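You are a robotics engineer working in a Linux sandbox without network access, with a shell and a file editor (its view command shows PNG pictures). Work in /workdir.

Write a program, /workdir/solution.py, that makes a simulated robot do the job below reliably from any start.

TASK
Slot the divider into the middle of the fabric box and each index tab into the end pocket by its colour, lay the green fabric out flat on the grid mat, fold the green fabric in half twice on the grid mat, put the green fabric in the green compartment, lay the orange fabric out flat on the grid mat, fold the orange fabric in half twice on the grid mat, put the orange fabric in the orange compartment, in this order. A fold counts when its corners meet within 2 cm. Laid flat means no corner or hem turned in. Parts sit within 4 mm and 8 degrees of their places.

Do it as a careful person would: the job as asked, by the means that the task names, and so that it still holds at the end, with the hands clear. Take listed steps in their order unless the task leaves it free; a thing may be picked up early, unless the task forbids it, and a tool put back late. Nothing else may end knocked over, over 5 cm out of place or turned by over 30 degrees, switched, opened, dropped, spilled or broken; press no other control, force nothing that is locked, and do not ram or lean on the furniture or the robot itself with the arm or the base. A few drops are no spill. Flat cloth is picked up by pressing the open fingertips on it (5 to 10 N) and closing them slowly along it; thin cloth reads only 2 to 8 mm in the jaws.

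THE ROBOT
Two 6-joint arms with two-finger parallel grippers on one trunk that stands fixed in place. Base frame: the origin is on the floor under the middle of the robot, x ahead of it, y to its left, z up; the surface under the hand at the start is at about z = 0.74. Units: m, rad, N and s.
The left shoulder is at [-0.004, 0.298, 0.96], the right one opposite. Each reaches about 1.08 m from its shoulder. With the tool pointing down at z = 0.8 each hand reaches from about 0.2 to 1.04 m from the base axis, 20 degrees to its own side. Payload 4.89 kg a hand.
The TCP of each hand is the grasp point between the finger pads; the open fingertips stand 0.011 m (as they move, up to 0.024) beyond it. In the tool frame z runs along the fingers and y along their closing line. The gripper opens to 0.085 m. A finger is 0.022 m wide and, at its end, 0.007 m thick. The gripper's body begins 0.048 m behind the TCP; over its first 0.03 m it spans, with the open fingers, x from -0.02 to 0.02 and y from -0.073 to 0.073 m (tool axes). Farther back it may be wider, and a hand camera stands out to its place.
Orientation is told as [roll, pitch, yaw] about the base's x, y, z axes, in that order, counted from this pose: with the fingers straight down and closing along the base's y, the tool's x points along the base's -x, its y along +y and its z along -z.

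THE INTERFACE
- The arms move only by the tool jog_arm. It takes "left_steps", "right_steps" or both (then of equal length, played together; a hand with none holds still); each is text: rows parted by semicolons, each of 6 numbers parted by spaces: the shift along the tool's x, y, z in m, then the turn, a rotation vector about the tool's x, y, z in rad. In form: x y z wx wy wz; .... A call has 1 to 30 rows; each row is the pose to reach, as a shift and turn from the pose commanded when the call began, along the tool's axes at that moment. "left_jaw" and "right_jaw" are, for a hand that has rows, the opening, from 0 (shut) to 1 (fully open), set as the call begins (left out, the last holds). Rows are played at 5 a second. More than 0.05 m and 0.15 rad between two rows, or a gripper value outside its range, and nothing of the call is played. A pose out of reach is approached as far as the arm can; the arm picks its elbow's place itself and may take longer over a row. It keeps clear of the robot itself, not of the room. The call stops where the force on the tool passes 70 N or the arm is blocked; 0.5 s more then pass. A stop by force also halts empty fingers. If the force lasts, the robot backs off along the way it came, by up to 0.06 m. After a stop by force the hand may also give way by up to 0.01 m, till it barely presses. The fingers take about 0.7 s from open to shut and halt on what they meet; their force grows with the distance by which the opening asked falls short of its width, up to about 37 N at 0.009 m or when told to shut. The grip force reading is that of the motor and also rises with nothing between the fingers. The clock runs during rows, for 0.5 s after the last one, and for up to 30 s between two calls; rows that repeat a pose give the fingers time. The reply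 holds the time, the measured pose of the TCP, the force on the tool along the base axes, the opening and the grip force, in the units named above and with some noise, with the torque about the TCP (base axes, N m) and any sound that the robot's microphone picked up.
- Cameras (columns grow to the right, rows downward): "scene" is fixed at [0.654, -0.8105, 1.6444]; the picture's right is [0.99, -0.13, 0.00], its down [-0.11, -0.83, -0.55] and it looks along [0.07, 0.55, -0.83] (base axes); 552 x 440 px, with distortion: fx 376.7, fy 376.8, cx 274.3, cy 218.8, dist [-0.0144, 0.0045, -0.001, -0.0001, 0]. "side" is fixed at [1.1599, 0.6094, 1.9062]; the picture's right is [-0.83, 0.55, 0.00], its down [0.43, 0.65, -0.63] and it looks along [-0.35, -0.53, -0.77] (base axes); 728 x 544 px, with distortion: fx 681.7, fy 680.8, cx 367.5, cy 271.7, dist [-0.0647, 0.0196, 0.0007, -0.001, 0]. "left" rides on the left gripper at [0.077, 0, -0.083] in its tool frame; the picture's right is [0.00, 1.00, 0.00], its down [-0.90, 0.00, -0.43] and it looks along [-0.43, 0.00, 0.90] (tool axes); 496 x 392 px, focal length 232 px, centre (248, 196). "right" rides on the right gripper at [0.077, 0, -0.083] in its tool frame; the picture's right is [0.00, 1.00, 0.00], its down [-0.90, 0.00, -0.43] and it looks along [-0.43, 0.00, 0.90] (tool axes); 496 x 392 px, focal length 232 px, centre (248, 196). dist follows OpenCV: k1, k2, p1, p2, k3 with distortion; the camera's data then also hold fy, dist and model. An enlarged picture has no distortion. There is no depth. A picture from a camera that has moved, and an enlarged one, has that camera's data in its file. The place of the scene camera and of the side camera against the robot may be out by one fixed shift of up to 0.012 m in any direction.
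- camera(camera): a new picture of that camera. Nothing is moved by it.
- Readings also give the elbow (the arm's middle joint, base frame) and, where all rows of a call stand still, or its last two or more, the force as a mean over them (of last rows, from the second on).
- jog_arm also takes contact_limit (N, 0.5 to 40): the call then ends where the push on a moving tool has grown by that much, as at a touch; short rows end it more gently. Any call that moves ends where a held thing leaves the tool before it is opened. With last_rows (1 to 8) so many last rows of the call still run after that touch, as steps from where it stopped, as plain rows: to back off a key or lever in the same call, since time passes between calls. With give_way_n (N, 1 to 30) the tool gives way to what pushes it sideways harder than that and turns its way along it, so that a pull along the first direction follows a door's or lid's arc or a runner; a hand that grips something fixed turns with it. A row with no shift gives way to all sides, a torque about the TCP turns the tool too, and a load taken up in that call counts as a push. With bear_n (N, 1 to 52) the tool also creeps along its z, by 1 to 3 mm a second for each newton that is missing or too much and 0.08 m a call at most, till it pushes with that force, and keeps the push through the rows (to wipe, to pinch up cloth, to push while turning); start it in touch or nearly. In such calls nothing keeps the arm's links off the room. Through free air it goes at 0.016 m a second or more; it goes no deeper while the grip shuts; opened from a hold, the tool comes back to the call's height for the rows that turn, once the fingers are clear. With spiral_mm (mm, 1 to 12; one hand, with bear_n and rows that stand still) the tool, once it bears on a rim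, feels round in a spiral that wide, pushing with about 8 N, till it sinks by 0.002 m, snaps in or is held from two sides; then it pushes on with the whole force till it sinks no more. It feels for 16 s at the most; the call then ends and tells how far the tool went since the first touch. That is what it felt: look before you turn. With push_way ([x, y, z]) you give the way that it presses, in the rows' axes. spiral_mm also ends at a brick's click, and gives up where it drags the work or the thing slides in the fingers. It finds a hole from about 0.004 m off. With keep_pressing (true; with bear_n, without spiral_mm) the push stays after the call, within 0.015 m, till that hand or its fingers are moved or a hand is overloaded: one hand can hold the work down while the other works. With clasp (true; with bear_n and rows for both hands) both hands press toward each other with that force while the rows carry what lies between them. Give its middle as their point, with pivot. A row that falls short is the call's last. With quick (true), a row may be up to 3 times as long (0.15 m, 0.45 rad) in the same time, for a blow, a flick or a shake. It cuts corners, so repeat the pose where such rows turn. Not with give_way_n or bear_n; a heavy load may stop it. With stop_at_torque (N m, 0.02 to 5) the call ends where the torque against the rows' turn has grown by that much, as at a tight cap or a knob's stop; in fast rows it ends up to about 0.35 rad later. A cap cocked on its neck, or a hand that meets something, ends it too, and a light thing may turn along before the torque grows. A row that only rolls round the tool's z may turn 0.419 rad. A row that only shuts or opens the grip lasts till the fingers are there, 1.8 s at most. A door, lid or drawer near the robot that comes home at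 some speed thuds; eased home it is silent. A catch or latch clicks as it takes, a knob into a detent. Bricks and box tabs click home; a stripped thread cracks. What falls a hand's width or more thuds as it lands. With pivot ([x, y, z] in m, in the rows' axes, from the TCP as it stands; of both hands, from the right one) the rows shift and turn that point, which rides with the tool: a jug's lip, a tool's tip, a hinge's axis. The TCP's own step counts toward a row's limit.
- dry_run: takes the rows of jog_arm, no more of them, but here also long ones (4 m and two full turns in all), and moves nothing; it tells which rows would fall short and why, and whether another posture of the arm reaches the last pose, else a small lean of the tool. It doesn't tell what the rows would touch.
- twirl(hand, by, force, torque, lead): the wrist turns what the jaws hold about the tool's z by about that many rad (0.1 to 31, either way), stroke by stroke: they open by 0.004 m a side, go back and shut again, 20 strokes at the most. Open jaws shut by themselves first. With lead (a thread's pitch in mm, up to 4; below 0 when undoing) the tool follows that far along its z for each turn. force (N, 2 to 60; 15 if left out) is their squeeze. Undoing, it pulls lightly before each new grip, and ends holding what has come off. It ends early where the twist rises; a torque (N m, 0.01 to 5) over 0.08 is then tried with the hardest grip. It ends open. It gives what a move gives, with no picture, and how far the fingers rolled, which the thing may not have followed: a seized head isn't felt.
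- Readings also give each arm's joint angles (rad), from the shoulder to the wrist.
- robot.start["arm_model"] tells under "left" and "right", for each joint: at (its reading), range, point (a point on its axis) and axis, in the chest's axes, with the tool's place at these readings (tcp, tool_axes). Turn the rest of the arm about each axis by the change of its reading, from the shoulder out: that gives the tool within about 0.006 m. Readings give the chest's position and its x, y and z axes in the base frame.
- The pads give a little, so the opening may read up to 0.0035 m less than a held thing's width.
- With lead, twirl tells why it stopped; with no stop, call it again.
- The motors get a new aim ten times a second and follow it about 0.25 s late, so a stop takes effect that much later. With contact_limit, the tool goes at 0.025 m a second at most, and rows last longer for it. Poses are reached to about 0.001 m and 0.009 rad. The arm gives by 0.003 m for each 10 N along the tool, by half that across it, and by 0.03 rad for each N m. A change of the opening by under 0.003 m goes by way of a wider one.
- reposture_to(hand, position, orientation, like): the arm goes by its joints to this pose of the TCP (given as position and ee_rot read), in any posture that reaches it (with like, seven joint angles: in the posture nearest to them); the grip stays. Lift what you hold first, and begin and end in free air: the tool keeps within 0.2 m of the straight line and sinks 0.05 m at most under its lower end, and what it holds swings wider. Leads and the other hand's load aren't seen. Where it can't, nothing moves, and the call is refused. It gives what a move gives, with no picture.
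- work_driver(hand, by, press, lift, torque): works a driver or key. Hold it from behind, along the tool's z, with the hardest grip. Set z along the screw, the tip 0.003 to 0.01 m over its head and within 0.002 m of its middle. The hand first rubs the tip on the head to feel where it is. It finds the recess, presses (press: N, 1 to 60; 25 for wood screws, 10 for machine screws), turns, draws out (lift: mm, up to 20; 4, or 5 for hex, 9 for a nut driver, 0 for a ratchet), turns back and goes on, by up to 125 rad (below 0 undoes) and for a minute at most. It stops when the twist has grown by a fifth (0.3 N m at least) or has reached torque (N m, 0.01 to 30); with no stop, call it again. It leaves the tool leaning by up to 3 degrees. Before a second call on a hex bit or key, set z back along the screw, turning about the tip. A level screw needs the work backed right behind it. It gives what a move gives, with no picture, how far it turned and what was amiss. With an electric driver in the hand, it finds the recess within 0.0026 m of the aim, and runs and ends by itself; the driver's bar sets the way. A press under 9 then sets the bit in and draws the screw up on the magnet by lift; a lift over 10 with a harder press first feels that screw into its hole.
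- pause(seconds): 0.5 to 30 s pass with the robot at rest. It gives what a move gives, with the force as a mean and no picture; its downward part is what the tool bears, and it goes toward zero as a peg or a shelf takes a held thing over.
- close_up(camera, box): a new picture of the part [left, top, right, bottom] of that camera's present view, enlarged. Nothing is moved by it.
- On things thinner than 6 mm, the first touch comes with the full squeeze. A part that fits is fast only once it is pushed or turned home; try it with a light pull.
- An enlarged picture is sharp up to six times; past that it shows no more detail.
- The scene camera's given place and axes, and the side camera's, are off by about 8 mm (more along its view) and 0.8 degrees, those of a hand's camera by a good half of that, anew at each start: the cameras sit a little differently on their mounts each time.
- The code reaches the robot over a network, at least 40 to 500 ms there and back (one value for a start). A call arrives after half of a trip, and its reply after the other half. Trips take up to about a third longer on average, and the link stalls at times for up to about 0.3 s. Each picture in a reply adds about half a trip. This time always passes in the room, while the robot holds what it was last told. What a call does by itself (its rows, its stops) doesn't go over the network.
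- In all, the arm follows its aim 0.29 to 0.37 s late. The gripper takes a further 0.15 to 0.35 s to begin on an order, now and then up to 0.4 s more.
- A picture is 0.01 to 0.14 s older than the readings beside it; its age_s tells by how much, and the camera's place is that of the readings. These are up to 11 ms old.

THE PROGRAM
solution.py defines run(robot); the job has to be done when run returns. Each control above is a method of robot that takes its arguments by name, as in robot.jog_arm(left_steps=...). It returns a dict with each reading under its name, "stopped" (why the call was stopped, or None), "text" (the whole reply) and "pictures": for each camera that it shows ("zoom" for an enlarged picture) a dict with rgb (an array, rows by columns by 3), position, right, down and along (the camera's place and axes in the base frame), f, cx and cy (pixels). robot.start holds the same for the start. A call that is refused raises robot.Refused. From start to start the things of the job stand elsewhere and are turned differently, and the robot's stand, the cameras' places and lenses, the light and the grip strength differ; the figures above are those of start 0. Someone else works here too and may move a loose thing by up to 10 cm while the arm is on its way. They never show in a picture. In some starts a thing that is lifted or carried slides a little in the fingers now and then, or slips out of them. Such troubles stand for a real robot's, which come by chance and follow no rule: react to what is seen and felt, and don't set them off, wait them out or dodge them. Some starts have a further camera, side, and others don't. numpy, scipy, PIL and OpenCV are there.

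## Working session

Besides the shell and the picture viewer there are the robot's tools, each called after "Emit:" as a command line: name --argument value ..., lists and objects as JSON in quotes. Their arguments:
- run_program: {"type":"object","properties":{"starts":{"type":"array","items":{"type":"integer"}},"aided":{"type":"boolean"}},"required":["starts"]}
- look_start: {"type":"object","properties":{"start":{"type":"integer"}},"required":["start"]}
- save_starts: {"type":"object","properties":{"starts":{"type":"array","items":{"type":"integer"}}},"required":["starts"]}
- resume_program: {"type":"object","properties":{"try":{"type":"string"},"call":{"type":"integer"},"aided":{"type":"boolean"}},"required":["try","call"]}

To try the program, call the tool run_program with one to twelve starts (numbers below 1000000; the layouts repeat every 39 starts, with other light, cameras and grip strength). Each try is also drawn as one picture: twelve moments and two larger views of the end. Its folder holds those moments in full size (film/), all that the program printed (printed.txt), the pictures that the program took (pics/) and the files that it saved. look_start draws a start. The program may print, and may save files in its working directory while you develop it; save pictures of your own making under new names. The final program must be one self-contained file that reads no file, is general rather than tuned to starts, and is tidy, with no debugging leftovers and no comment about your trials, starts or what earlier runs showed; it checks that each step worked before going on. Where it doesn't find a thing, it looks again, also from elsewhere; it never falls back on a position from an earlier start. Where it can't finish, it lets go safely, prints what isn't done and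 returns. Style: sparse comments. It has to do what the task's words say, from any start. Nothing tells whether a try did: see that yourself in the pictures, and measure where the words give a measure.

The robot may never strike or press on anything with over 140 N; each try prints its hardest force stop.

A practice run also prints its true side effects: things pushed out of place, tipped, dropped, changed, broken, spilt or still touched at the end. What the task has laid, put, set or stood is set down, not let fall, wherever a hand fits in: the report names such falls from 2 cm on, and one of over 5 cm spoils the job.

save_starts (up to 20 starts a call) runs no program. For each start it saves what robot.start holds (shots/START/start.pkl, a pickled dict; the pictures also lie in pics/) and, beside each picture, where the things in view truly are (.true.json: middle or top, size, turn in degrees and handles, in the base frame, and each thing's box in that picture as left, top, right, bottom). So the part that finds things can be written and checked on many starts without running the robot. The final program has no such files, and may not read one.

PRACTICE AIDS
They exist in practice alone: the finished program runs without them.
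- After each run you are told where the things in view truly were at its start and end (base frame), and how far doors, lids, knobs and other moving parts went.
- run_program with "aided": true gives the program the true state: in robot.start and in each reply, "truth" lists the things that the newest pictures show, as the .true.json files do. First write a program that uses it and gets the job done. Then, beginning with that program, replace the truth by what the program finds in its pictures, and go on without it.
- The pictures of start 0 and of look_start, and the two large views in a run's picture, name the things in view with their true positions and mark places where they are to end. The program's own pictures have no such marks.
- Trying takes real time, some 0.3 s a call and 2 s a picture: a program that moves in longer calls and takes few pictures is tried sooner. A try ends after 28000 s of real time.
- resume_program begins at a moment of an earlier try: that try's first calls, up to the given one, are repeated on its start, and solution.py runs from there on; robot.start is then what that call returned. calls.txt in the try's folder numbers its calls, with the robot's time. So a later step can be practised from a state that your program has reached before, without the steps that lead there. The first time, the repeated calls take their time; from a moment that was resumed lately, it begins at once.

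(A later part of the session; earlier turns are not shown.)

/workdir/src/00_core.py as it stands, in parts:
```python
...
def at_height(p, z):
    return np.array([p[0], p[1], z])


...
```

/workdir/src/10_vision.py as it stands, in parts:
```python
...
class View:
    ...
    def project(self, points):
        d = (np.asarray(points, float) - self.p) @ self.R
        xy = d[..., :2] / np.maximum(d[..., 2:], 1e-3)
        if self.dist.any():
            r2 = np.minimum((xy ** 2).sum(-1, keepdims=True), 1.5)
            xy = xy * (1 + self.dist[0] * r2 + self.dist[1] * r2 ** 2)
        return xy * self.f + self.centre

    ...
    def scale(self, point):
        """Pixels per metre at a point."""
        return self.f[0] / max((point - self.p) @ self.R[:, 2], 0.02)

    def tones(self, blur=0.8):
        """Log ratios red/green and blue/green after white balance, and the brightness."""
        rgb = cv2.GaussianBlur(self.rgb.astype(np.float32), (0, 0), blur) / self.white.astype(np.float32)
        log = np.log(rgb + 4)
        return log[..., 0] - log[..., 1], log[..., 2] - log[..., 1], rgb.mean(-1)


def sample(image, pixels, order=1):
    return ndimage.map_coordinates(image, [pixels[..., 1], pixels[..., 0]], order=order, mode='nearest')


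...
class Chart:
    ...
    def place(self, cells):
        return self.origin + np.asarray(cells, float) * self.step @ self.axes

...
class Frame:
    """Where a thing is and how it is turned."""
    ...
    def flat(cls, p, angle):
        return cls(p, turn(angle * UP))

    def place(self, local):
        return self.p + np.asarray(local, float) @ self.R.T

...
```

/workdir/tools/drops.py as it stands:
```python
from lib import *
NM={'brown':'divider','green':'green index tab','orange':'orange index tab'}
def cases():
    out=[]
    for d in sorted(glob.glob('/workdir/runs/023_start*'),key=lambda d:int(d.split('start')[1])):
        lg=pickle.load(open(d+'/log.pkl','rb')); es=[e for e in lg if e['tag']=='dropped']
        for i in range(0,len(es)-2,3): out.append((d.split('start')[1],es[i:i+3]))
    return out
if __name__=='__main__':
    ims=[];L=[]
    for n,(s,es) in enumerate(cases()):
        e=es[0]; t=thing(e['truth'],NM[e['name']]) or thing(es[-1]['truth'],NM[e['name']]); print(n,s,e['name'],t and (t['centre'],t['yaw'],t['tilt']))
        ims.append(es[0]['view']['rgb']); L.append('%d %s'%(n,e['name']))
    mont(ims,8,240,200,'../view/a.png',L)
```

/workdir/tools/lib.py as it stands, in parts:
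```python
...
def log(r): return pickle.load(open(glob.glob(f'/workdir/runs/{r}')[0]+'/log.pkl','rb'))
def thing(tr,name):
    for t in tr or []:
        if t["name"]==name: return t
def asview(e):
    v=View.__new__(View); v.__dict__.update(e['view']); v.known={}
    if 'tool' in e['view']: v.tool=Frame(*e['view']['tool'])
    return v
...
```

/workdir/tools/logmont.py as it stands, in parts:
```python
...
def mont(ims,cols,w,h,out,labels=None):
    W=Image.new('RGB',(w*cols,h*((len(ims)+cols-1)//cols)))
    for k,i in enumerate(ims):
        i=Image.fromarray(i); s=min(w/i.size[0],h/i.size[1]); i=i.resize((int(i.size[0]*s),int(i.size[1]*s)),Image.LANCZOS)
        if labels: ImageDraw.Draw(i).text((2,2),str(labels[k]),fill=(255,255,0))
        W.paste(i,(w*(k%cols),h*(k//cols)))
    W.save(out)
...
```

View /workdir/view/a.png

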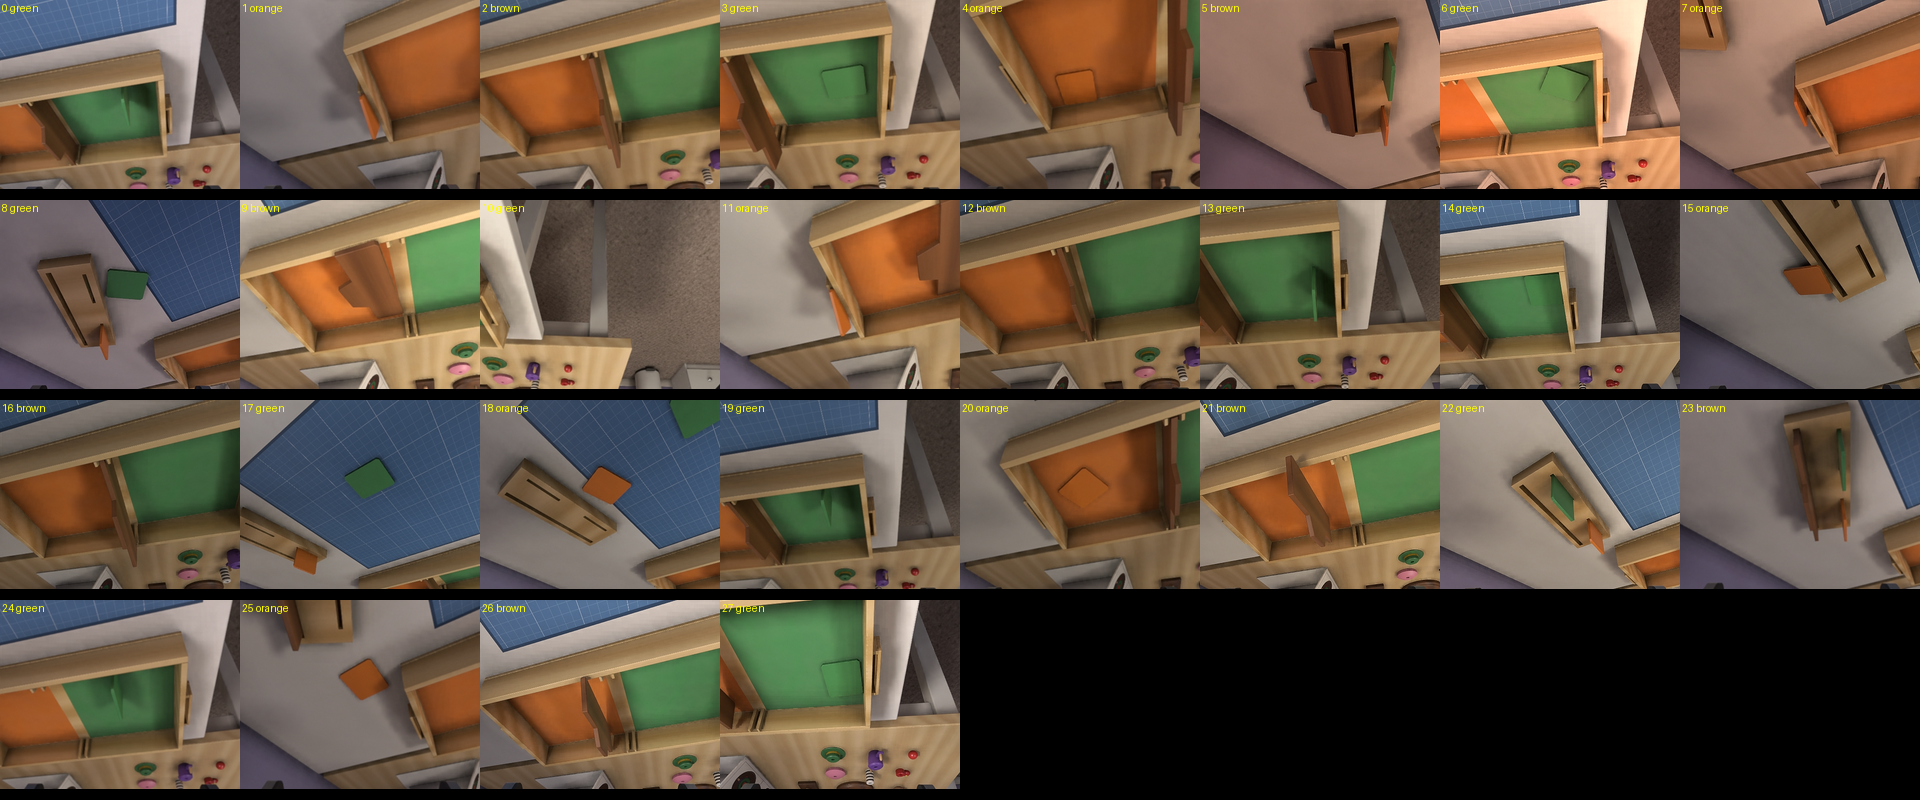

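```bash
cd /workdir/tools && python3 - <<'E'
from drops import *
C=cases(); ims=[]
for n in (2,9,21,26,0,13,6,14,4,20):
    for e in C[n][1]:
        im=e['view']['rgb']; ims.append(np.clip(im*(200/np.percentile(im,95)),0,255).astype(np.uint8))
mont(ims,6,320,253,'../view/a.png',['']*len(ims))
print([e['view']['rgb'].shape for e in C[0][1]], [asview(e).scale(e['near']) for e in C[0][1]])
# tones of seated divider vs orange floor
for s in range(100,112):
    lg=log(f'024_start{s}')
    for e in lg:
        if e['tag']=='look_in':
            v=asview(e); t=thing(e['truth'],'fabric box'); B=Frame.flat(at_height(t['centre'],.74),np.radians(t['yaw']+90))
            r,b,br=v.tones(); o=[]
            for P in ([[-.003,y,z] for y in np.linspace(-.06,.06,9) for z in(.025,.035,.045)],[[x,y,.006] for x in(.04,.05) for y in np.linspace(-.04,.07,9)],[[x,.084,.03] for x in np.linspace(-.14,-.03,9)]):
                px=v.project(B.place(P)); o.append([np.median(sample(a,px)).round(2) for a in(r,b,br)])
            print(s,np.array(o).ravel()); break
E
```

```text
[(392, 496, 3), (392, 496, 3), (392, 496, 3)] [np.float64(1504.841477695254), np.float64(1505.1640396809614), np.float64(1511.5145315999348)]
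101 [ 0.31 -0.51 37.31  0.51 -0.66 84.86  0.13 -0.44 74.29]
102 [ 0.34 -0.51 36.72  0.55 -0.71 64.1   0.14 -0.45 69.47]
103 [ 0.33 -0.5  44.56  0.54 -0.68 71.81  0.14 -0.45 75.37]
104 [ 0.33 -0.52 37.11  0.53 -0.69 84.46  0.13 -0.41 85.42]
105 [ 0.31 -0.52 39.8   0.53 -0.72 84.49  0.14 -0.45 79.4 ]
106 [ 0.32 -0.48 37.82  0.52 -0.67 79.97  0.13 -0.44 64.51]
107 [ 0.3  -0.44 96.48  0.52 -0.69 92.01  0.13 -0.44 79.82]
109 [ 0.3  -0.48 37.13  0.53 -0.68 75.82  0.13 -0.41 71.92]
110 [ 0.32 -0.48 34.2   0.53 -0.69 82.08  0.16 -0.47 78.23]
111 [ 0.32 -0.48 42.56  0.51 -0.67 88.98  0.14 -0.42 88.47]
```

View /workdir/view/a.png

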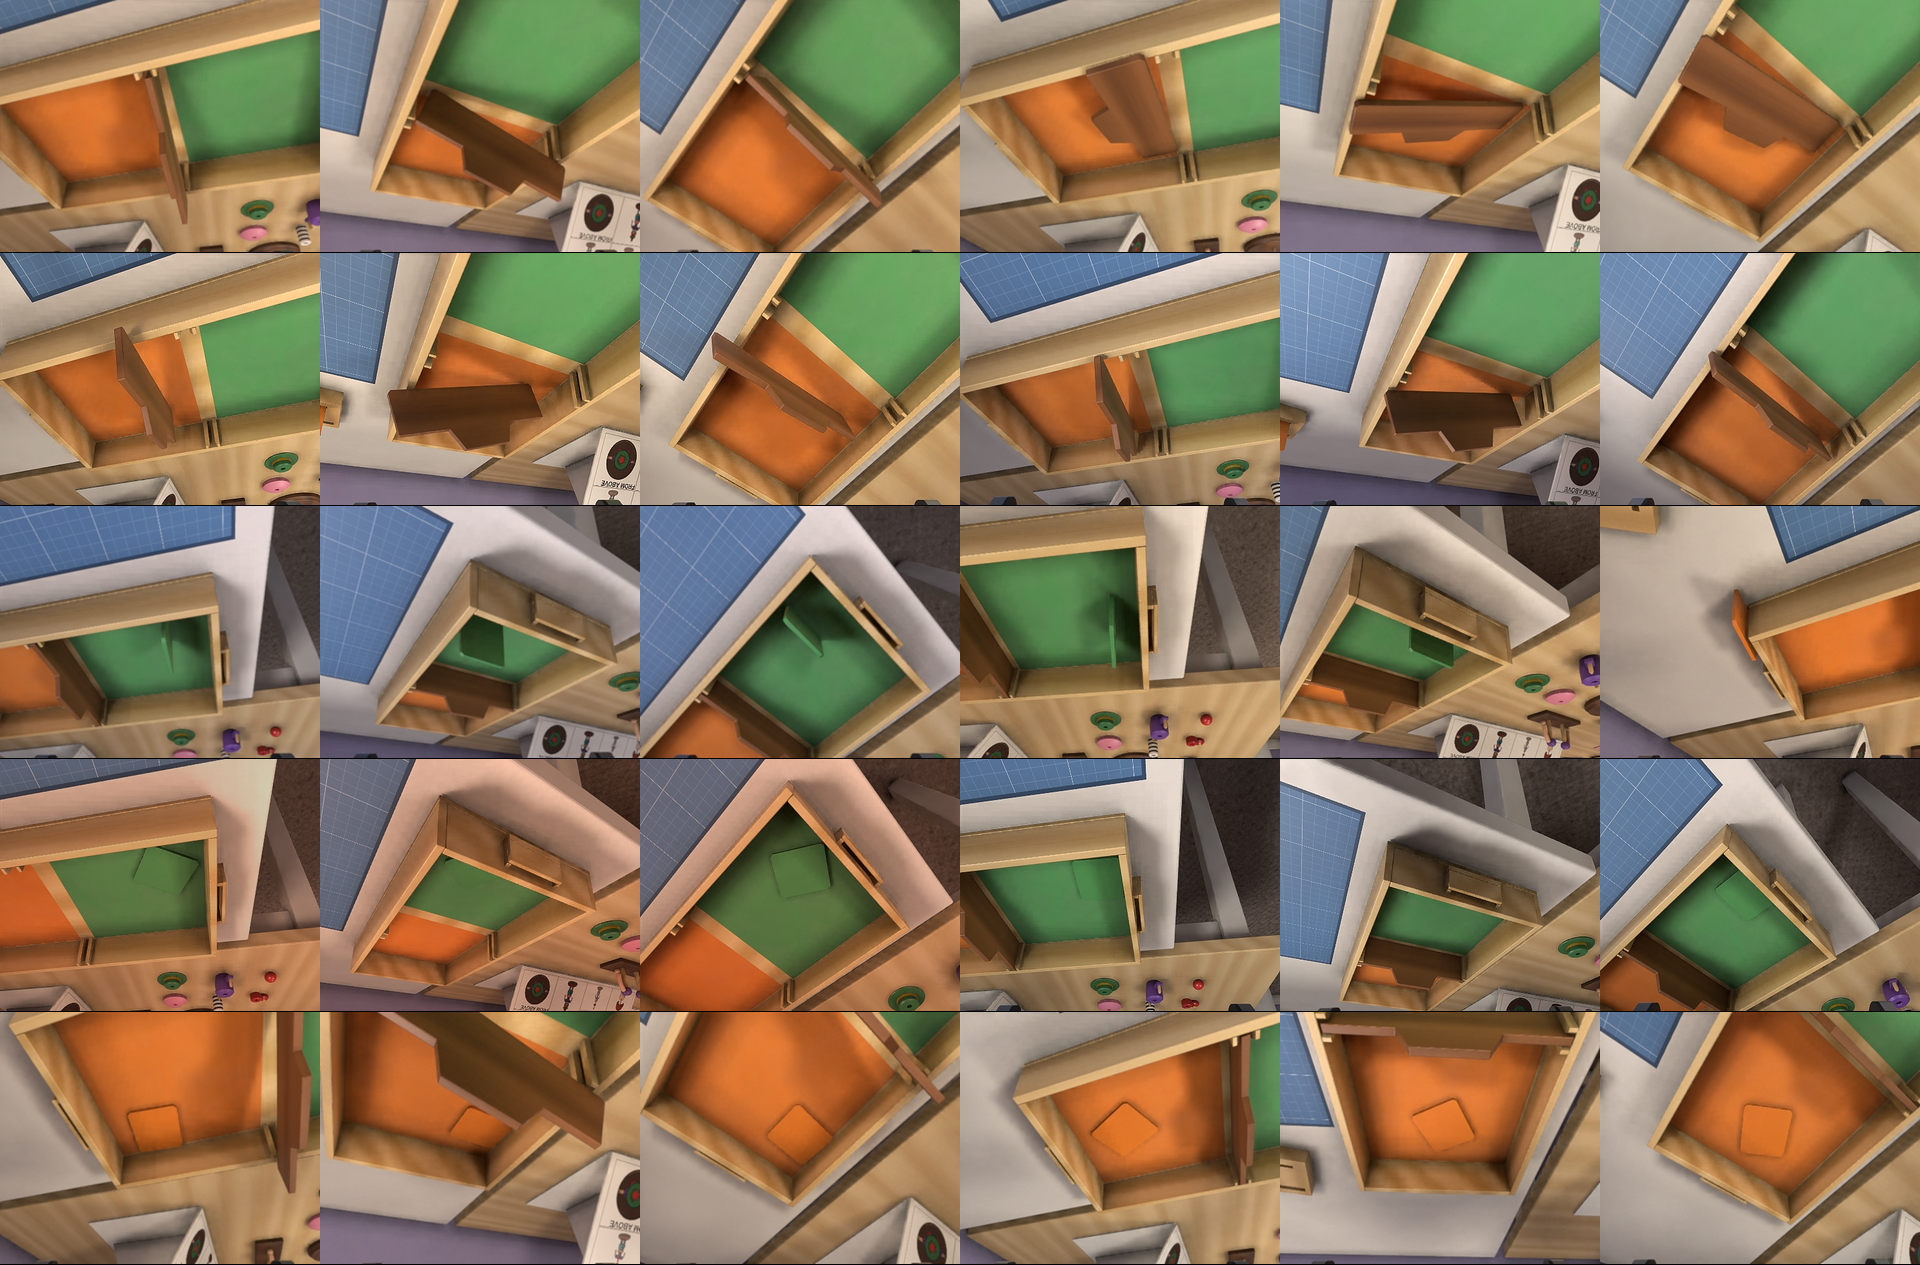

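```bash
cd /workdir && wc -l src/*.py body.py && cat body.py && cat mk.sh && ls runs | tail -15
```

```text
   288 src/00_core.py
   306 src/10_vision.py
   191 src/20_solids.py
   261 src/30_cloth.py
   125 src/35_cell.py
   359 src/38_fitter.py
   476 src/40_fabric.py
    67 src/dev.py
    59 src/dev2.py
    18 body.py
  2150 total
def chain(robot):
    CAP[0]=950
    cell=Cell(robot); cell.find_mat(); f=Fitter(cell)
    for name in ('brown','green','orange'):
        try: f.slot(name)
        except Trouble as t: note('FAILED',name,t)
    note('RIGID DONE')
    for colour in ('green','orange'): Fabric(cell,colour).put_away()
    note('ALL DONE')
    for colour in ('green','orange')*3:
        if cell.body.now['time']>CAP[0]-120: break
        fab=Fabric(cell,colour); fab.tried(fab.fetch_back,fab.look_in().middle); cell.find_heap=lambda c:cell.mat.p
        fab.put_away()
def run(robot):
    try: chain(robot)
    except TimeUp: note('TIME UP')
    except Exception: note(traceback.format_exc())
    savelog()
cat src/[0-9]*.py src/dev.py body.py > solution.py
python3 -m py_compile solution.py
023_start6
023_start7
023_start9
024_start100
024_start101
024_start102
024_start103
024_start104
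024_start105
024_start106
024_start107
024_start108
024_start109
024_start110
024_start111
```

```bash
cd /workdir && cat src/00_core.py src/10_vision.py
```

```text
"""Fits the divider and index tabs into the fabric box, then spreads, folds and stows both fabrics."""
import collections
import copy
import itertools

import cv2
import numpy as np
from scipy import ndimage
from scipy.optimize import least_squares
from scipy.spatial.transform import Rotation

HANDS = ('left', 'right')
UP = np.array([0.0, 0.0, 1.0])
TOOL_DOWN = np.diag([-1.0, 1.0, -1.0])
FULL_OPEN = 0.085
FINGERTIP = 0.0245


class Trouble(Exception):
    """A step that did not work."""


# ---------------------------------------------------------------- geometry

def unit(v):
    v = np.asarray(v, float)
    return v / max(np.linalg.norm(v), 1e-12)


def norm(v):
    return float(np.linalg.norm(v))


def turn(v):
    return cv2.Rodrigues(np.array(v, float))[0]


def rotvec(R):
    return Rotation.from_matrix(R).as_rotvec()


def heading(angle):
    return np.array([np.cos(angle), np.sin(angle), 0.0])


def bearing(v):
    return float(np.arctan2(v[1], v[0]))


def wrap(angle, period=2 * np.pi):
    return (angle + period / 2) % period - period / 2


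def at_height(p, z):
    return np.array([p[0], p[1], z])


def level(v):
    return unit(at_height(v, 0.0))


def tool_frame(fingers, closing):
    z = unit(fingers)
    y = unit(np.asarray(closing, float) - z * np.dot(closing, z))
    return np.column_stack([np.cross(y, z), y, z])


def leaning(closing, lean=0.0):
    """Fingers down and closing along a level line, leant about it away from the camera's side."""
    return tool_frame(-UP, closing) @ turn([0.0, -lean, 0.0])


def flipped(R):
    return R @ np.diag([-1.0, -1.0, 1.0])


def raised(pose, by):
    return pose[0] + by * UP, pose[1]


def other(hand):
    return HANDS[hand == 'left']


def eased(n):
    s = np.arange(1, n + 1) / n
    return s * s * (3 - 2 * s)


class Arm:
    """Kinematics of one arm, from the model in the start's readings."""
    JOINTS = [0, 1, 3, 4, 5, 6]
    LINKS = [0.075, 0.075, 0.065, 0.058, 0.05]
    HAND = np.array([[0, 0, 0.008, 0.016], [0, -0.028, -0.028, 0.018], [0, 0.028, -0.028, 0.018], [0, -0.048, -0.06, 0.023],
                     [0, 0.048, -0.06, 0.023], [0, 0, -0.085, 0.043], [0.077, 0, -0.088, 0.028], [-0.042, 0, -0.075, 0.024]])

    def __init__(self, model, chest, axes):
        axes = np.array(axes, float)
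        self.at = np.array(model['at'])[self.JOINTS]
        self.limits = np.array(model['range'])[self.JOINTS]
        self.points = np.array(model['point'])[self.JOINTS] @ axes + chest
        self.axes = np.array([unit(a) for a in np.array(model['axis'])[self.JOINTS] @ axes])
        self.tcp = np.array(model['tcp']) @ axes + chest
        self.R = (np.array(model['tool_axes']) @ axes).T
        self.base = self.points[0]
        self.hand_length = np.dot(self.tcp - self.points[4], self.R[:, 2])
        self.wrist = self.tcp - self.hand_length * self.R[:, 2]
        self.normal = self.axes[1]
        self.in_plane = UP + 1j * np.cross(self.normal, UP)
        self.senses = np.sign(np.r_[self.axes[0] @ UP, self.axes[1:4] @ self.normal, 1, 1])
        self.wrist_side = np.sign(np.cross(self.R[:, 2], self.normal) @ self.axes[4])
        self.sixth_by_fifth = np.cross(self.axes[4], self.axes[5])

    def forward(self, q):
        R, t, points, axes = np.eye(3), np.zeros(3), [], []
        for point, axis, change in zip(self.points, self.axes, q - self.at):
            points.append(R @ point + t)
            axes.append(R @ axis)
            Q = cv2.Rodrigues(axes[-1] * change)[0]
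            R, t = Q @ R, Q @ (t - points[-1]) + points[-1]
        return R @ self.tcp + t, R @ self.R, np.array(points), np.array(axes)

    def solve(self, p, R, spare=0.1, any_roll=False):
        """Joint angles for a pose in the arm's first posture, or None if a joint would be near its end."""
        wrist = p - self.hand_length * R[:, 2] - self.base
        offset = (self.wrist - self.base) @ self.normal / np.hypot(*wrist[:2])
        swing = bearing(wrist) + np.arccos(np.clip(offset, -1, 1)) - bearing(self.normal)
        back = turn(-swing * UP)
        pitch = np.angle(-1j * self.wrist_side * (back @ R[:, 2] @ self.in_plane) / (self.axes[4] @ self.in_plane))
        shoulder, upper, fore = np.diff(self.points[:4], axis=0) @ self.in_plane
        target = back @ wrist @ self.in_plane - shoulder + (self.points[3] - self.wrist) @ self.in_plane * np.exp(1j * pitch)
        cosine = (abs(target) ** 2 - abs(upper) ** 2 - abs(fore) ** 2) / abs(2 * upper * fore)
        if abs(cosine) > 1:
            return None
        elbow = np.copysign(np.arccos(cosine), np.angle(fore / upper)) - np.angle(fore / upper)
        lift = np.angle(target / (upper + fore * np.exp(1j * elbow)))
        rest = turn(-pitch * self.normal) @ back @ R @ self.R.T
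        fifth, sixth = rest @ self.axes[5], self.axes[4] @ rest
        changes = [swing, lift, elbow, pitch - lift - elbow, np.arctan2(fifth @ self.sixth_by_fifth, fifth @ self.axes[5]),
                   np.arctan2(sixth @ self.sixth_by_fifth, sixth @ self.axes[4])]
        middle = self.limits.mean(1)
        q = middle + wrap(self.at + self.senses * changes - middle)
        room = self.limits[:, 1] - middle - np.abs(q - middle)
        return q if room[:5 if any_roll else 6].min() > spare and room[2] > 2 * spare else None

    def outward(self, p):
        return level(p - self.base)

    def balls(self, p, R):
        """The forearm, wrist and hand at a pose as rows of centre and radius; None if out of reach."""
        q = self.solve(p, R)
        if q is None:
            return None
        joints = np.column_stack([np.vstack([self.forward(q)[2][2:5], p - np.outer([self.hand_length, 0.13], R[:, 2])]), self.LINKS])
        links = [np.linspace(a, b, 2 + int(norm(b - a) / 0.04)) for a, b in zip(joints, joints[1:])]
        return np.vstack(links + [np.column_stack([p + self.HAND[:, :3] @ R.T, self.HAND[:, 3]])])


# ---------------------------------------------------------------- motion

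class Body:
    """The robot's readings and moves, in the base frame."""

    def __init__(self, robot):
        self.robot = robot
        self.now = start = robot.start
        self.jaws = {hand: FULL_OPEN for hand in HANDS}
        self.arms = {h: Arm(start['arm_model'][h], start['chest position'], start['chest axes']) for h in HANDS}

    def pose(self, hand):
        R = Rotation.from_euler('xyz', self.now[hand + '_ee_rot']).as_matrix() @ TOOL_DOWN
        return np.array(self.now[hand + '_position']), R

    def joints(self, hand):
        return np.array(self.now[hand + '_joint angles'])[Arm.JOINTS]

    def width(self, hand):
        return self.now[hand + '_gripper_width']

    def force(self, hand):
        return np.array(self.now[hand + '_wrist_force'])

    def wait(self, seconds):
        self.now = self.robot.pause(seconds=seconds)

    def play(self, paths, jaws=None, **options):
        """Plays a list of poses for each hand; returns why it was stopped, if it was."""
        first, length = 0, max(len(path) for path in paths.values())
        paths = {hand: path + path[-1:] * (length - len(path)) for hand, path in paths.items()}
        while first < length:
            for hand, path in paths.items():
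                p0, R0 = self.pose(hand)
                rows = [np.r_[R0.T @ (p - p0), rotvec(R0.T @ R)] for p, R in path[first:first + 30]]
                options[hand + '_steps'] = ';'.join(' '.join('%.5f' % v for v in row) for row in rows)
                if jaws and hand in jaws:
                    self.jaws[hand] = jaws[hand]
                    options[hand + '_jaw'] = float(np.clip(jaws[hand] / FULL_OPEN, 0, 1))
            self.now = self.robot.jog_arm(**options)
            stopped = self.now['stopped']
            if stopped and 'left the tool' in stopped and all(self.jaws[hand] for hand in paths):
                first += max(1, int(np.argmin([sum(norm(path[i][0] - self.pose(hand)[0]) for hand, path in paths.items())
                                               for i in range(first, min(first + 30, length))])))
            elif stopped:
                return stopped
            else:
                first += 30
        return None

    def leg(self, hand, start, goal):
        """A straight line between poses, as a function of 0..1; a large turn goes the wrist's way."""
        (p0, R0), (p, R), arm = start, goal, self.arms[hand]
        w = rotvec(R0.T @ R)
        first, last = (arm.solve(p0, R0, spare=-0.1), arm.solve(p, R)) if norm(w) > 0.5 else (None, None)
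        if first is None or last is None:
            return lambda s: (p0 + s * (p - p0), R0 @ turn(s * w))
        return lambda s: (p0 + s * (p - p0), arm.forward(first + s * (last - first))[1])

    def sweep(self, routes, speed=0.22, jaws=None, ease=False, **options):
        """Takes each hand through its list of poses, in step with the other."""
        legs, lengths = [], []
        here = {hand: self.pose(hand) for hand in routes}
        for i in range(max(len(route) for route in routes.values())):
            goals = {hand: route[min(i, len(route) - 1)] for hand, route in routes.items()}
            legs.append({hand: self.leg(hand, here[hand], goals[hand]) for hand in routes})
            here, rows = goals, 0.01
            for leg in legs[-1].values():
                poses = [leg(s) for s in np.linspace(0, 1, 7)]
                for (p, R), (q, Q) in zip(poses, poses[1:]):
                    rows = max(rows, 6 * norm(q - p) / (0.2 * speed), 6 * norm(rotvec(R.T @ Q)) / 0.135)
            lengths.append(rows if ease else np.ceil(rows))
        ends = np.r_[0, np.cumsum(lengths)]
        times = ends[-1] * eased(int(np.ceil(1.5 * ends[-1]))) if ease else np.arange(1, ends[-1] + 1)
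        index = np.clip(np.searchsorted(ends, times) - 1, 0, len(legs) - 1)
        paths = {hand: [legs[i][hand]((t - ends[i]) / lengths[i]) for i, t in zip(index, times)] for hand in routes}
        return self.play(paths, jaws, **options)

    def move(self, hand, p, R=None, speed=0.22, jaw=None, **options):
        goal = np.asarray(p, float), self.pose(hand)[1] if R is None else R
        return self.sweep({hand: [goal]}, speed, None if jaw is None else {hand: jaw}, **options)

    def travel(self, goals, jaws=None):
        """Takes the hands through free air, by the way that best keeps the arms apart."""
        here = {hand: self.pose(hand) for hand in HANDS}
        there = {**here, **goals}
        apart = lambda poses: {h: (p + 0.04 * UP - 0.09 * self.arms[h].outward(p), R) if h in goals else (p, R)
                               for h, (p, R) in poses.items()}
        enough, best = min(0.04, self.room(here) - 0.003, self.room(there) - 0.003), (-np.inf, None)
        for way in ([there], [apart(here), there], [apart(there), there], [apart(here), apart(there), there]):
            legs = [{hand: self.leg(hand, a[hand], b[hand]) for hand in HANDS} for a, b in zip([here] + way, way)]
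            room = min(self.room({hand: leg[hand](s) for hand in HANDS}) for leg in legs for s in (0.2, 0.4, 0.6, 0.8))
            best = max(best, (room, way), key=lambda option: option[0])
            if room >= enough:
                break
        stopped = self.sweep({hand: [poses[hand] for poses in best[1]] for hand in goals}, jaws=jaws)
        if stopped or not all(self.is_at(hand, *goal) for hand, goal in goals.items()):
            raise Trouble(stopped or 'an arm fell short')

    def is_at(self, hand, p, R):
        q, Q = self.pose(hand)
        return norm(q - p) < 0.012 and norm(rotvec(R.T @ Q)) < 0.06

    def stay(self, hands, rows=3, jaw=None, **options):
        jaws = None if jaw is None else {h: jaw for h in hands}
        return self.play({h: [self.pose(h)] * rows for h in hands}, jaws, **options)

    def settle(self, hand, p, R):
        """Makes up for what a longer move has missed."""
        for _ in range(3):
            q, Q = self.pose(hand)
            if norm(q - p) < 0.0004 and norm(rotvec(R.T @ Q)) < 0.003:
                return
            self.move(hand, p, R, 0.06)

    def in_reach(self, hand, p, R):
        """The pose leant outward no more than the reach asks."""
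        arm = self.arms[hand]
        for lean in np.arange(0.0, 0.8, 0.05):
            Q = turn(lean * np.cross(arm.outward(p), UP)) @ R
            if arm.solve(p + 0.008 * arm.outward(p), Q) is not None:
                return p, Q
        raise Trouble('a place is out of reach')

    def room(self, poses):
        """The gap between the arms with both hands at these poses; negative if one is out of reach."""
        left, right = (self.arms[hand].balls(*poses[hand]) for hand in HANDS)
        if left is None or right is None:
            return -1.0
        return float((np.linalg.norm(left[:, None, :3] - right[:, :3], axis=2) - left[:, 3:] - right[:, 3]).min())


# ---------------------------------------------------------------- pictures

class View:
    """A picture with its camera's place; R's columns are the picture's right, down and along."""

    def __init__(self, picture, white=None):
        self.rgb = picture['rgb']
        self.p = np.array(picture['position'], float)
        self.R = Rotation.from_matrix(np.column_stack([picture[k] for k in ('right', 'down', 'along')])).as_matrix()
        self.f = np.array([picture['f'], picture.get('fy') or picture['f']], float)
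        self.centre = np.array([picture['cx'], picture['cy']], float) - 0.5
        self.dist = np.zeros(5) if picture.get('dist') is None else np.array(picture['dist'], float)
        self.size = np.array(self.rgb.shape[1::-1])
        self.white = np.ones(3) if white is None else white
        self.known = {}

    def move_to(self, frame):
        self.p, self.R = frame.p, frame.R

    def project(self, points):
        d = (np.asarray(points, float) - self.p) @ self.R
        xy = d[..., :2] / np.maximum(d[..., 2:], 1e-3)
        if self.dist.any():
            r2 = np.minimum((xy ** 2).sum(-1, keepdims=True), 1.5)
            xy = xy * (1 + self.dist[0] * r2 + self.dist[1] * r2 ** 2)
        return xy * self.f + self.centre

    def rays(self, pixels):
        xy = (np.asarray(pixels, float) - self.centre) / self.f
        r2 = (xy ** 2).sum(-1, keepdims=True)
        xy = xy / (1 + self.dist[0] * r2 + self.dist[1] * r2 ** 2)
        d = np.concatenate([xy, np.ones_like(r2)], -1) @ self.R.T
        return d / np.linalg.norm(d, axis=-1, keepdims=True)

    def on_plane(self, pixels, z):
        d = self.rays(pixels)
        return self.p + d * (z - self.p[2]) / np.minimum(d[..., 2:], -1e-3)

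    def inside(self, pixels, margin=0):
        return ((pixels >= margin) & (pixels <= self.size - 1 - margin)).all(-1)

    def scale(self, point):
        """Pixels per metre at a point."""
        return self.f[0] / max((point - self.p) @ self.R[:, 2], 0.02)

    def tones(self, blur=0.8):
        """Log ratios red/green and blue/green after white balance, and the brightness."""
        rgb = cv2.GaussianBlur(self.rgb.astype(np.float32), (0, 0), blur) / self.white.astype(np.float32)
        log = np.log(rgb + 4)
        return log[..., 0] - log[..., 1], log[..., 2] - log[..., 1], rgb.mean(-1)


def sample(image, pixels, order=1):
    return ndimage.map_coordinates(image, [pixels[..., 1], pixels[..., 0]], order=order, mode='nearest')


def disc(radius):
    return cv2.getStructuringElement(cv2.MORPH_ELLIPSE, (2 * max(int(round(radius)), 1) + 1,) * 2)


def morph(mask, operation, radius):
    return cv2.morphologyEx(mask.astype(np.uint8), operation, disc(radius)) > 0


def blobs(mask, least=1):
    """The connected patches of a mask, largest first."""
    n, labels, stats, _ = cv2.connectedComponentsWithStats(mask.astype(np.uint8))
    order = 1 + np.argsort(-stats[1:, cv2.CC_STAT_AREA])
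    return [labels == i for i in order[:12] if stats[i, cv2.CC_STAT_AREA] >= least]


def outline(mask):
    contours = cv2.findContours(mask.astype(np.uint8), cv2.RETR_EXTERNAL, cv2.CHAIN_APPROX_NONE)[0]
    return max(contours, key=len)[:, 0].astype(float)


class Chart:
    """A level map of part of the table, with its first axis along the columns."""

    def __init__(self, centre, half, step, angle=0.0):
        self.step, self.axes = step, np.array([heading(angle), heading(angle + np.pi / 2)])
        self.origin = centre - np.asarray(half) @ self.axes
        columns, rows = (int(2 * h / step) + 1 for h in half)
        self.points = self.place(np.stack(np.meshgrid(np.arange(columns), np.arange(rows)), -1))

    def place(self, cells):
        return self.origin + np.asarray(cells, float) * self.step @ self.axes

    def cell(self, points):
        return (points - self.origin) @ self.axes.T / self.step

    def draw(self, view, image):
        """The image as it lies on the map; zero where the view does not reach."""
        pixels = view.project(self.points).astype(np.float32)
        return cv2.remap(image.astype(np.float32), pixels, None, cv2.INTER_LINEAR)


def relief(views, chart, heights):
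    """The height over each cell of a chart at which the views agree best, and how much they still differ there."""
    size = chart.points.shape[1::-1]
    cells = np.float32([[0, 0], [size[0], 0], size, [0, size[1]]])
    inks, costs = [], []
    for view in views:
        mm = view.scale(chart.points.mean((0, 1))) / 1000
        ink = np.log(view.rgb[..., ::2].astype(np.float32) + 8)
        ink = cv2.GaussianBlur(ink, (0, 0), 0.7 * mm) - cv2.GaussianBlur(ink, (0, 0), 3 * mm)
        inks.append(ink / np.sqrt(cv2.GaussianBlur((ink ** 2).sum(-1), (0, 0), 4 * mm) + 0.0004)[..., None])
    for z in heights:
        maps = [cv2.getPerspectiveTransform(cells, np.float32(view.project(chart.place(cells) + z * UP))) for view in views]
        laid = [cv2.warpPerspective(ink, M, size, flags=cv2.INTER_LINEAR | cv2.WARP_INVERSE_MAP) for ink, M in zip(inks, maps)]
        spread = sum((a - b) ** 2 for a, b in itertools.combinations(laid, 2)) / len(laid) ** 2
        costs.append(cv2.GaussianBlur(spread[..., 0] + spread[..., 1], (0, 0), 0.0035 / chart.step))
    costs = np.array(costs)
    best = np.clip((costs + np.float32(np.abs(heights))[:, None, None]).argmin(0), 1, len(heights) - 2)
    below, cost, above = (np.take_along_axis(costs, best[None] + k, 0)[0] for k in (-1, 0, 1))
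    shift = np.clip(0.5 * (below - above) / np.maximum(below - 2 * cost + above, 1e-6), -1, 1)
    return heights[best] + shift * (heights[1] - heights[0]), cost


def find_edges(view, image, points, tangents, reach, signs=None):
    """Searches across projected edges for the steepest step; gives pixels, normals and steepness.

    With signs, the image's first layer has to rise in their direction, and any others sharpen the search."""
    pixels = view.project(points)
    along = view.project(points + 1e-4 * tangents) - pixels
    along /= np.maximum(np.linalg.norm(along, axis=1, keepdims=True), 1e-9)
    normals = along[:, ::-1] * [1, -1]
    if signs is not None:
        normals *= np.sign(((view.project(points + 1e-4 * signs) - pixels) * normals).sum(1, keepdims=True) + 1e-12)
    offsets = np.arange(-np.ceil(reach) - 2, np.ceil(reach) + 2.1, 0.5)
    lines = pixels[:, None] + offsets[:, None] * normals[:, None]
    layers = image.reshape(image.shape[:2] + (-1,)).transpose(2, 0, 1)
    profile = np.array([sum(sample(layer, lines + k * along[:, None]) for k in (-2, 0, 2)) / 3 for layer in layers])
    slope = ndimage.gaussian_filter1d(profile, 2.0, axis=2, order=1, mode='nearest') * 2
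    if signs is None or len(layers) == 1:
        slope = np.linalg.norm(slope, axis=0) if signs is None else slope[0]
    else:
        slope = ndimage.gaussian_filter1d(slope[0], 3.0, mode='nearest') * np.sqrt(np.linalg.norm(slope[1:], axis=0))
    best = 3 + (slope * (1 - 0.3 * (offsets / offsets[-1]) ** 2))[:, 3:-3].argmax(1)
    before, peak, after = (slope[np.arange(len(best)), best + k] for k in (-1, 0, 1))
    shift = np.clip(0.5 * (before - after) / np.minimum(before - 2 * peak + after, -1e-9), -1, 1)
    found = pixels + (offsets[best] + 0.5 * shift)[:, None] * normals
    usable = view.inside(lines[:, 0], 2) & view.inside(lines[:, -1], 2) & (np.abs(shift) < 1)
    return found, normals, np.where(usable, peak, 0.0)


def rectangle(half_u, half_v, spacing):
    """Points round a rectangle, with the directions along and out of its sides."""
    points, tangents, normals = [], [], []
    for out, reach, span in (([1, 0, 0], half_u, half_v), ([0, 1, 0], half_v, half_u)):
        for out in (np.array(out, float), -np.array(out, float)):
            along = np.cross(UP, out)
            for s in np.arange(-span + spacing, span - spacing / 2, spacing):
                points.append(out * reach + along * s)
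                tangents.append(along)
                normals.append(out)
    return np.array(points), np.array(tangents), np.array(normals)


class Frame:
    """Where a thing is and how it is turned."""

    def __init__(self, p, R):
        self.p, self.R = np.array(p, float), np.array(R, float)

    @classmethod
    def flat(cls, p, angle):
        return cls(p, turn(angle * UP))

    def place(self, local):
        return self.p + np.asarray(local, float) @ self.R.T

    def local(self, points):
        return (np.asarray(points, float) - self.p) @ self.R

    def nudged(self, change):
        """Shifted and turned along its own axes."""
        return Frame(self.place(change[:3]), self.R @ turn(change[3:]))

    def holding(self, inner):
        return Frame(self.place(inner.p), self.R @ inner.R)

    def relative(self, other):
        return Frame(self.local(other.p), self.R.T @ other.R)

    def inverse(self):
        return Frame(-self.p @ self.R, self.R.T)

    @property
    def pose(self):
        return self.p, self.R


# ---------------------------------------------------------------- cameras and the mat

MAT = np.array([0.32, 0.35])
TABLE_GUESS = 0.74
WHITE = 150


def mat_blue(view):
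    red, blue, bright = view.tones()
    return (blue - red > 0.25) & (blue > 0.08) & (bright > 35)


def spot_mat(views):
    """The grid mat's rough place, from the view that shows most of it."""
    chart = Chart(np.array([0.8, 0.0, TABLE_GUESS]), (0.55, 1.0), 0.004)
    best = (0.6, None)
    for view in views:
        for blob in blobs(morph(chart.draw(view, mat_blue(view)) > 0.5, cv2.MORPH_OPEN, 2), 2000):
            corners = chart.place(cv2.boxPoints(cv2.minAreaRect(outline(blob).astype(np.float32))))
            sides = sorted([corners[1] - corners[0], corners[2] - corners[1]], key=norm)
            misfit = np.abs([norm(s) for s in sides] / MAT - 1).max()
            score = min(blob.sum() * chart.step ** 2 / MAT.prod(), 1) - 5 * misfit
            if score > best[0]:
                best = (score, Frame.flat(corners.mean(0), wrap(bearing(sides[0]), np.pi)))
    return best[1]


def table_white(view, mat):
    """A camera's colour cast and exposure, from the bare table just outside the mat."""
    pixels = view.project(mat.place(rectangle(*(MAT / 2 + 0.015), 0.005)[0]))
    pixels = pixels[view.inside(pixels, 2)].astype(int)
    rgb = cv2.blur(view.rgb, (3, 3))[pixels[:, 1], pixels[:, 0]] + 1.0
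    tone = np.log(rgb / rgb[:, 1:2])
    pale = (np.abs(tone - [0.07, 0, -0.03]).max(1) < 0.25) & (rgb[:, 1] > 45) & (rgb.max(1) < 252)
    return np.exp(np.median(tone[pale], axis=0)) * np.median(rgb[pale, 1]) / WHITE if pale.sum() > 10 else None


def calibrate(views, mat):
    """Fits the mat's place and a hand camera's seat to the mat's edges in several of its views."""
    points, tangents, normals = rectangle(*(MAT / 2), 0.008)
    given = [Frame(view.p, view.R) for view in views]
    spread = np.r_[0.05, 0.05, 0.2, [0.006] * 3, [0.012] * 3]

    def seat(x):
        for view, frame in zip(views, given):
            view.move_to(frame.nudged(x[3:]))
        return mat.nudged(np.r_[x[:2], 0, 0, 0, x[2]])

    def misses(x):
        placed = seat(x).place(points)
        return np.concatenate([((view.project(placed[keep]) - found) * across).sum(1) for view, (keep, found, across) in zip(views, edges)])

    x = np.zeros(len(spread))
    tones = [(view.tones(), np.sqrt(view.rgb[..., 0].astype(np.float32))) for view in views]
    for reach in (24, 12, 6, 3, 2):
        now, edges = seat(x), []
        for view, ((red, blue, _), image) in zip(views, tones):
            found, across, steep = find_edges(view, image, now.place(points), tangents @ now.R.T, reach, normals @ now.R.T)
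            inner, outer = found - 6 * across, found + 5 * across
            keep = (steep > 0.1) & (sample(blue - red, inner) > 0.2) & (np.abs(sample(blue - red, outer)) < 0.15)
            edges.append((keep, found[keep], across[keep]))
        x = least_squares(lambda x: np.r_[misses(x), 0.7 * x / spread], x, x_scale=spread, loss='soft_l1', f_scale=reach / 5, max_nfev=12).x
    if len(misses(x)) < 150 or np.median(np.abs(misses(x))) > 0.8:
        raise Trouble('the views of the mat do not agree')
    return seat(x), x[3:]


def table_edge(views, mat):
    """How far the table's near edge is from the middle of the mat; None if it is not close to the mat."""
    points = mat.place([[-MAT[0] / 2 - 0.055, v, 0] for v in np.linspace(-0.15, 0.15, 31)])
    along, inward, gaps = np.tile(mat.R[:, 1], (31, 1)), np.tile(mat.R[:, 0], (31, 1)), []
    for view in views:
        found, _, steep = find_edges(view, np.sqrt(view.tones()[2]), points, along, 0.045 * view.scale(points[15]), inward)
        gaps.extend(-mat.local(view.on_plane(found[steep > 0.15], mat.p[2]))[:, 0])
    agreeing = max(([gap for gap in gaps if abs(gap - some) < 0.003] for some in gaps), key=len, default=[])
    return float(np.median(agreeing)) if len(agreeing) > 15 else None


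class Eyes:
    """Takes pictures and corrects them for colour cast and for the hand cameras' seats."""

    def __init__(self, body):
        self.body = body
        self.first = {name: View(picture) for name, picture in body.now['pictures'].items()}
        self.fixed = [name for name in self.first if name not in HANDS]
        self.white = {}
        self.seats = {hand: np.zeros(6) for hand in HANDS}
        self.mounts = {hand: Frame(*body.pose(hand)).relative(self.first[hand]) for hand in HANDS}

    def look(self, camera, points=None, margin=0.02):
        """A new picture, enlarged to what lies round the given points."""
        view, box = copy.copy(self.first[camera]), None
        if camera in HANDS:
            view.move_to(Frame(*self.body.pose(camera)).holding(self.mounts[camera]).nudged(self.seats[camera]))
        if points is not None:
            pixels, pad = view.project(points), margin * view.scale(np.mean(points, axis=0))
            low, high = pixels.min(0) - pad, pixels.max(0) + pad
            size = np.minimum(np.maximum(high - low, view.size / 6), view.size)
            corner = np.clip((low + high - size) / 2, 0, view.size - size)
            box = [int(v) for v in np.r_[corner, corner + size]] if (size < 0.9 * view.size).all() else None
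        robot = self.body.robot
        reply = robot.camera(camera=camera) if box is None else robot.close_up(camera=camera, box=box)
        view = View(next(iter(reply['pictures'].values())), self.white.get(camera))
        if camera in HANDS:
            view.move_to(Frame(view.p, view.R).nudged(self.seats[camera]))
        return view

    def aimed(self, hand, target, direction, distance, closing):
        """The tool's pose at which its camera sees a target from a distance, clear of the fingers."""
        R = tool_frame(direction, closing) @ turn([0.0, 0.2, 0.0])
        return target - unit(direction) * distance - R @ self.mounts[hand].p, R
```

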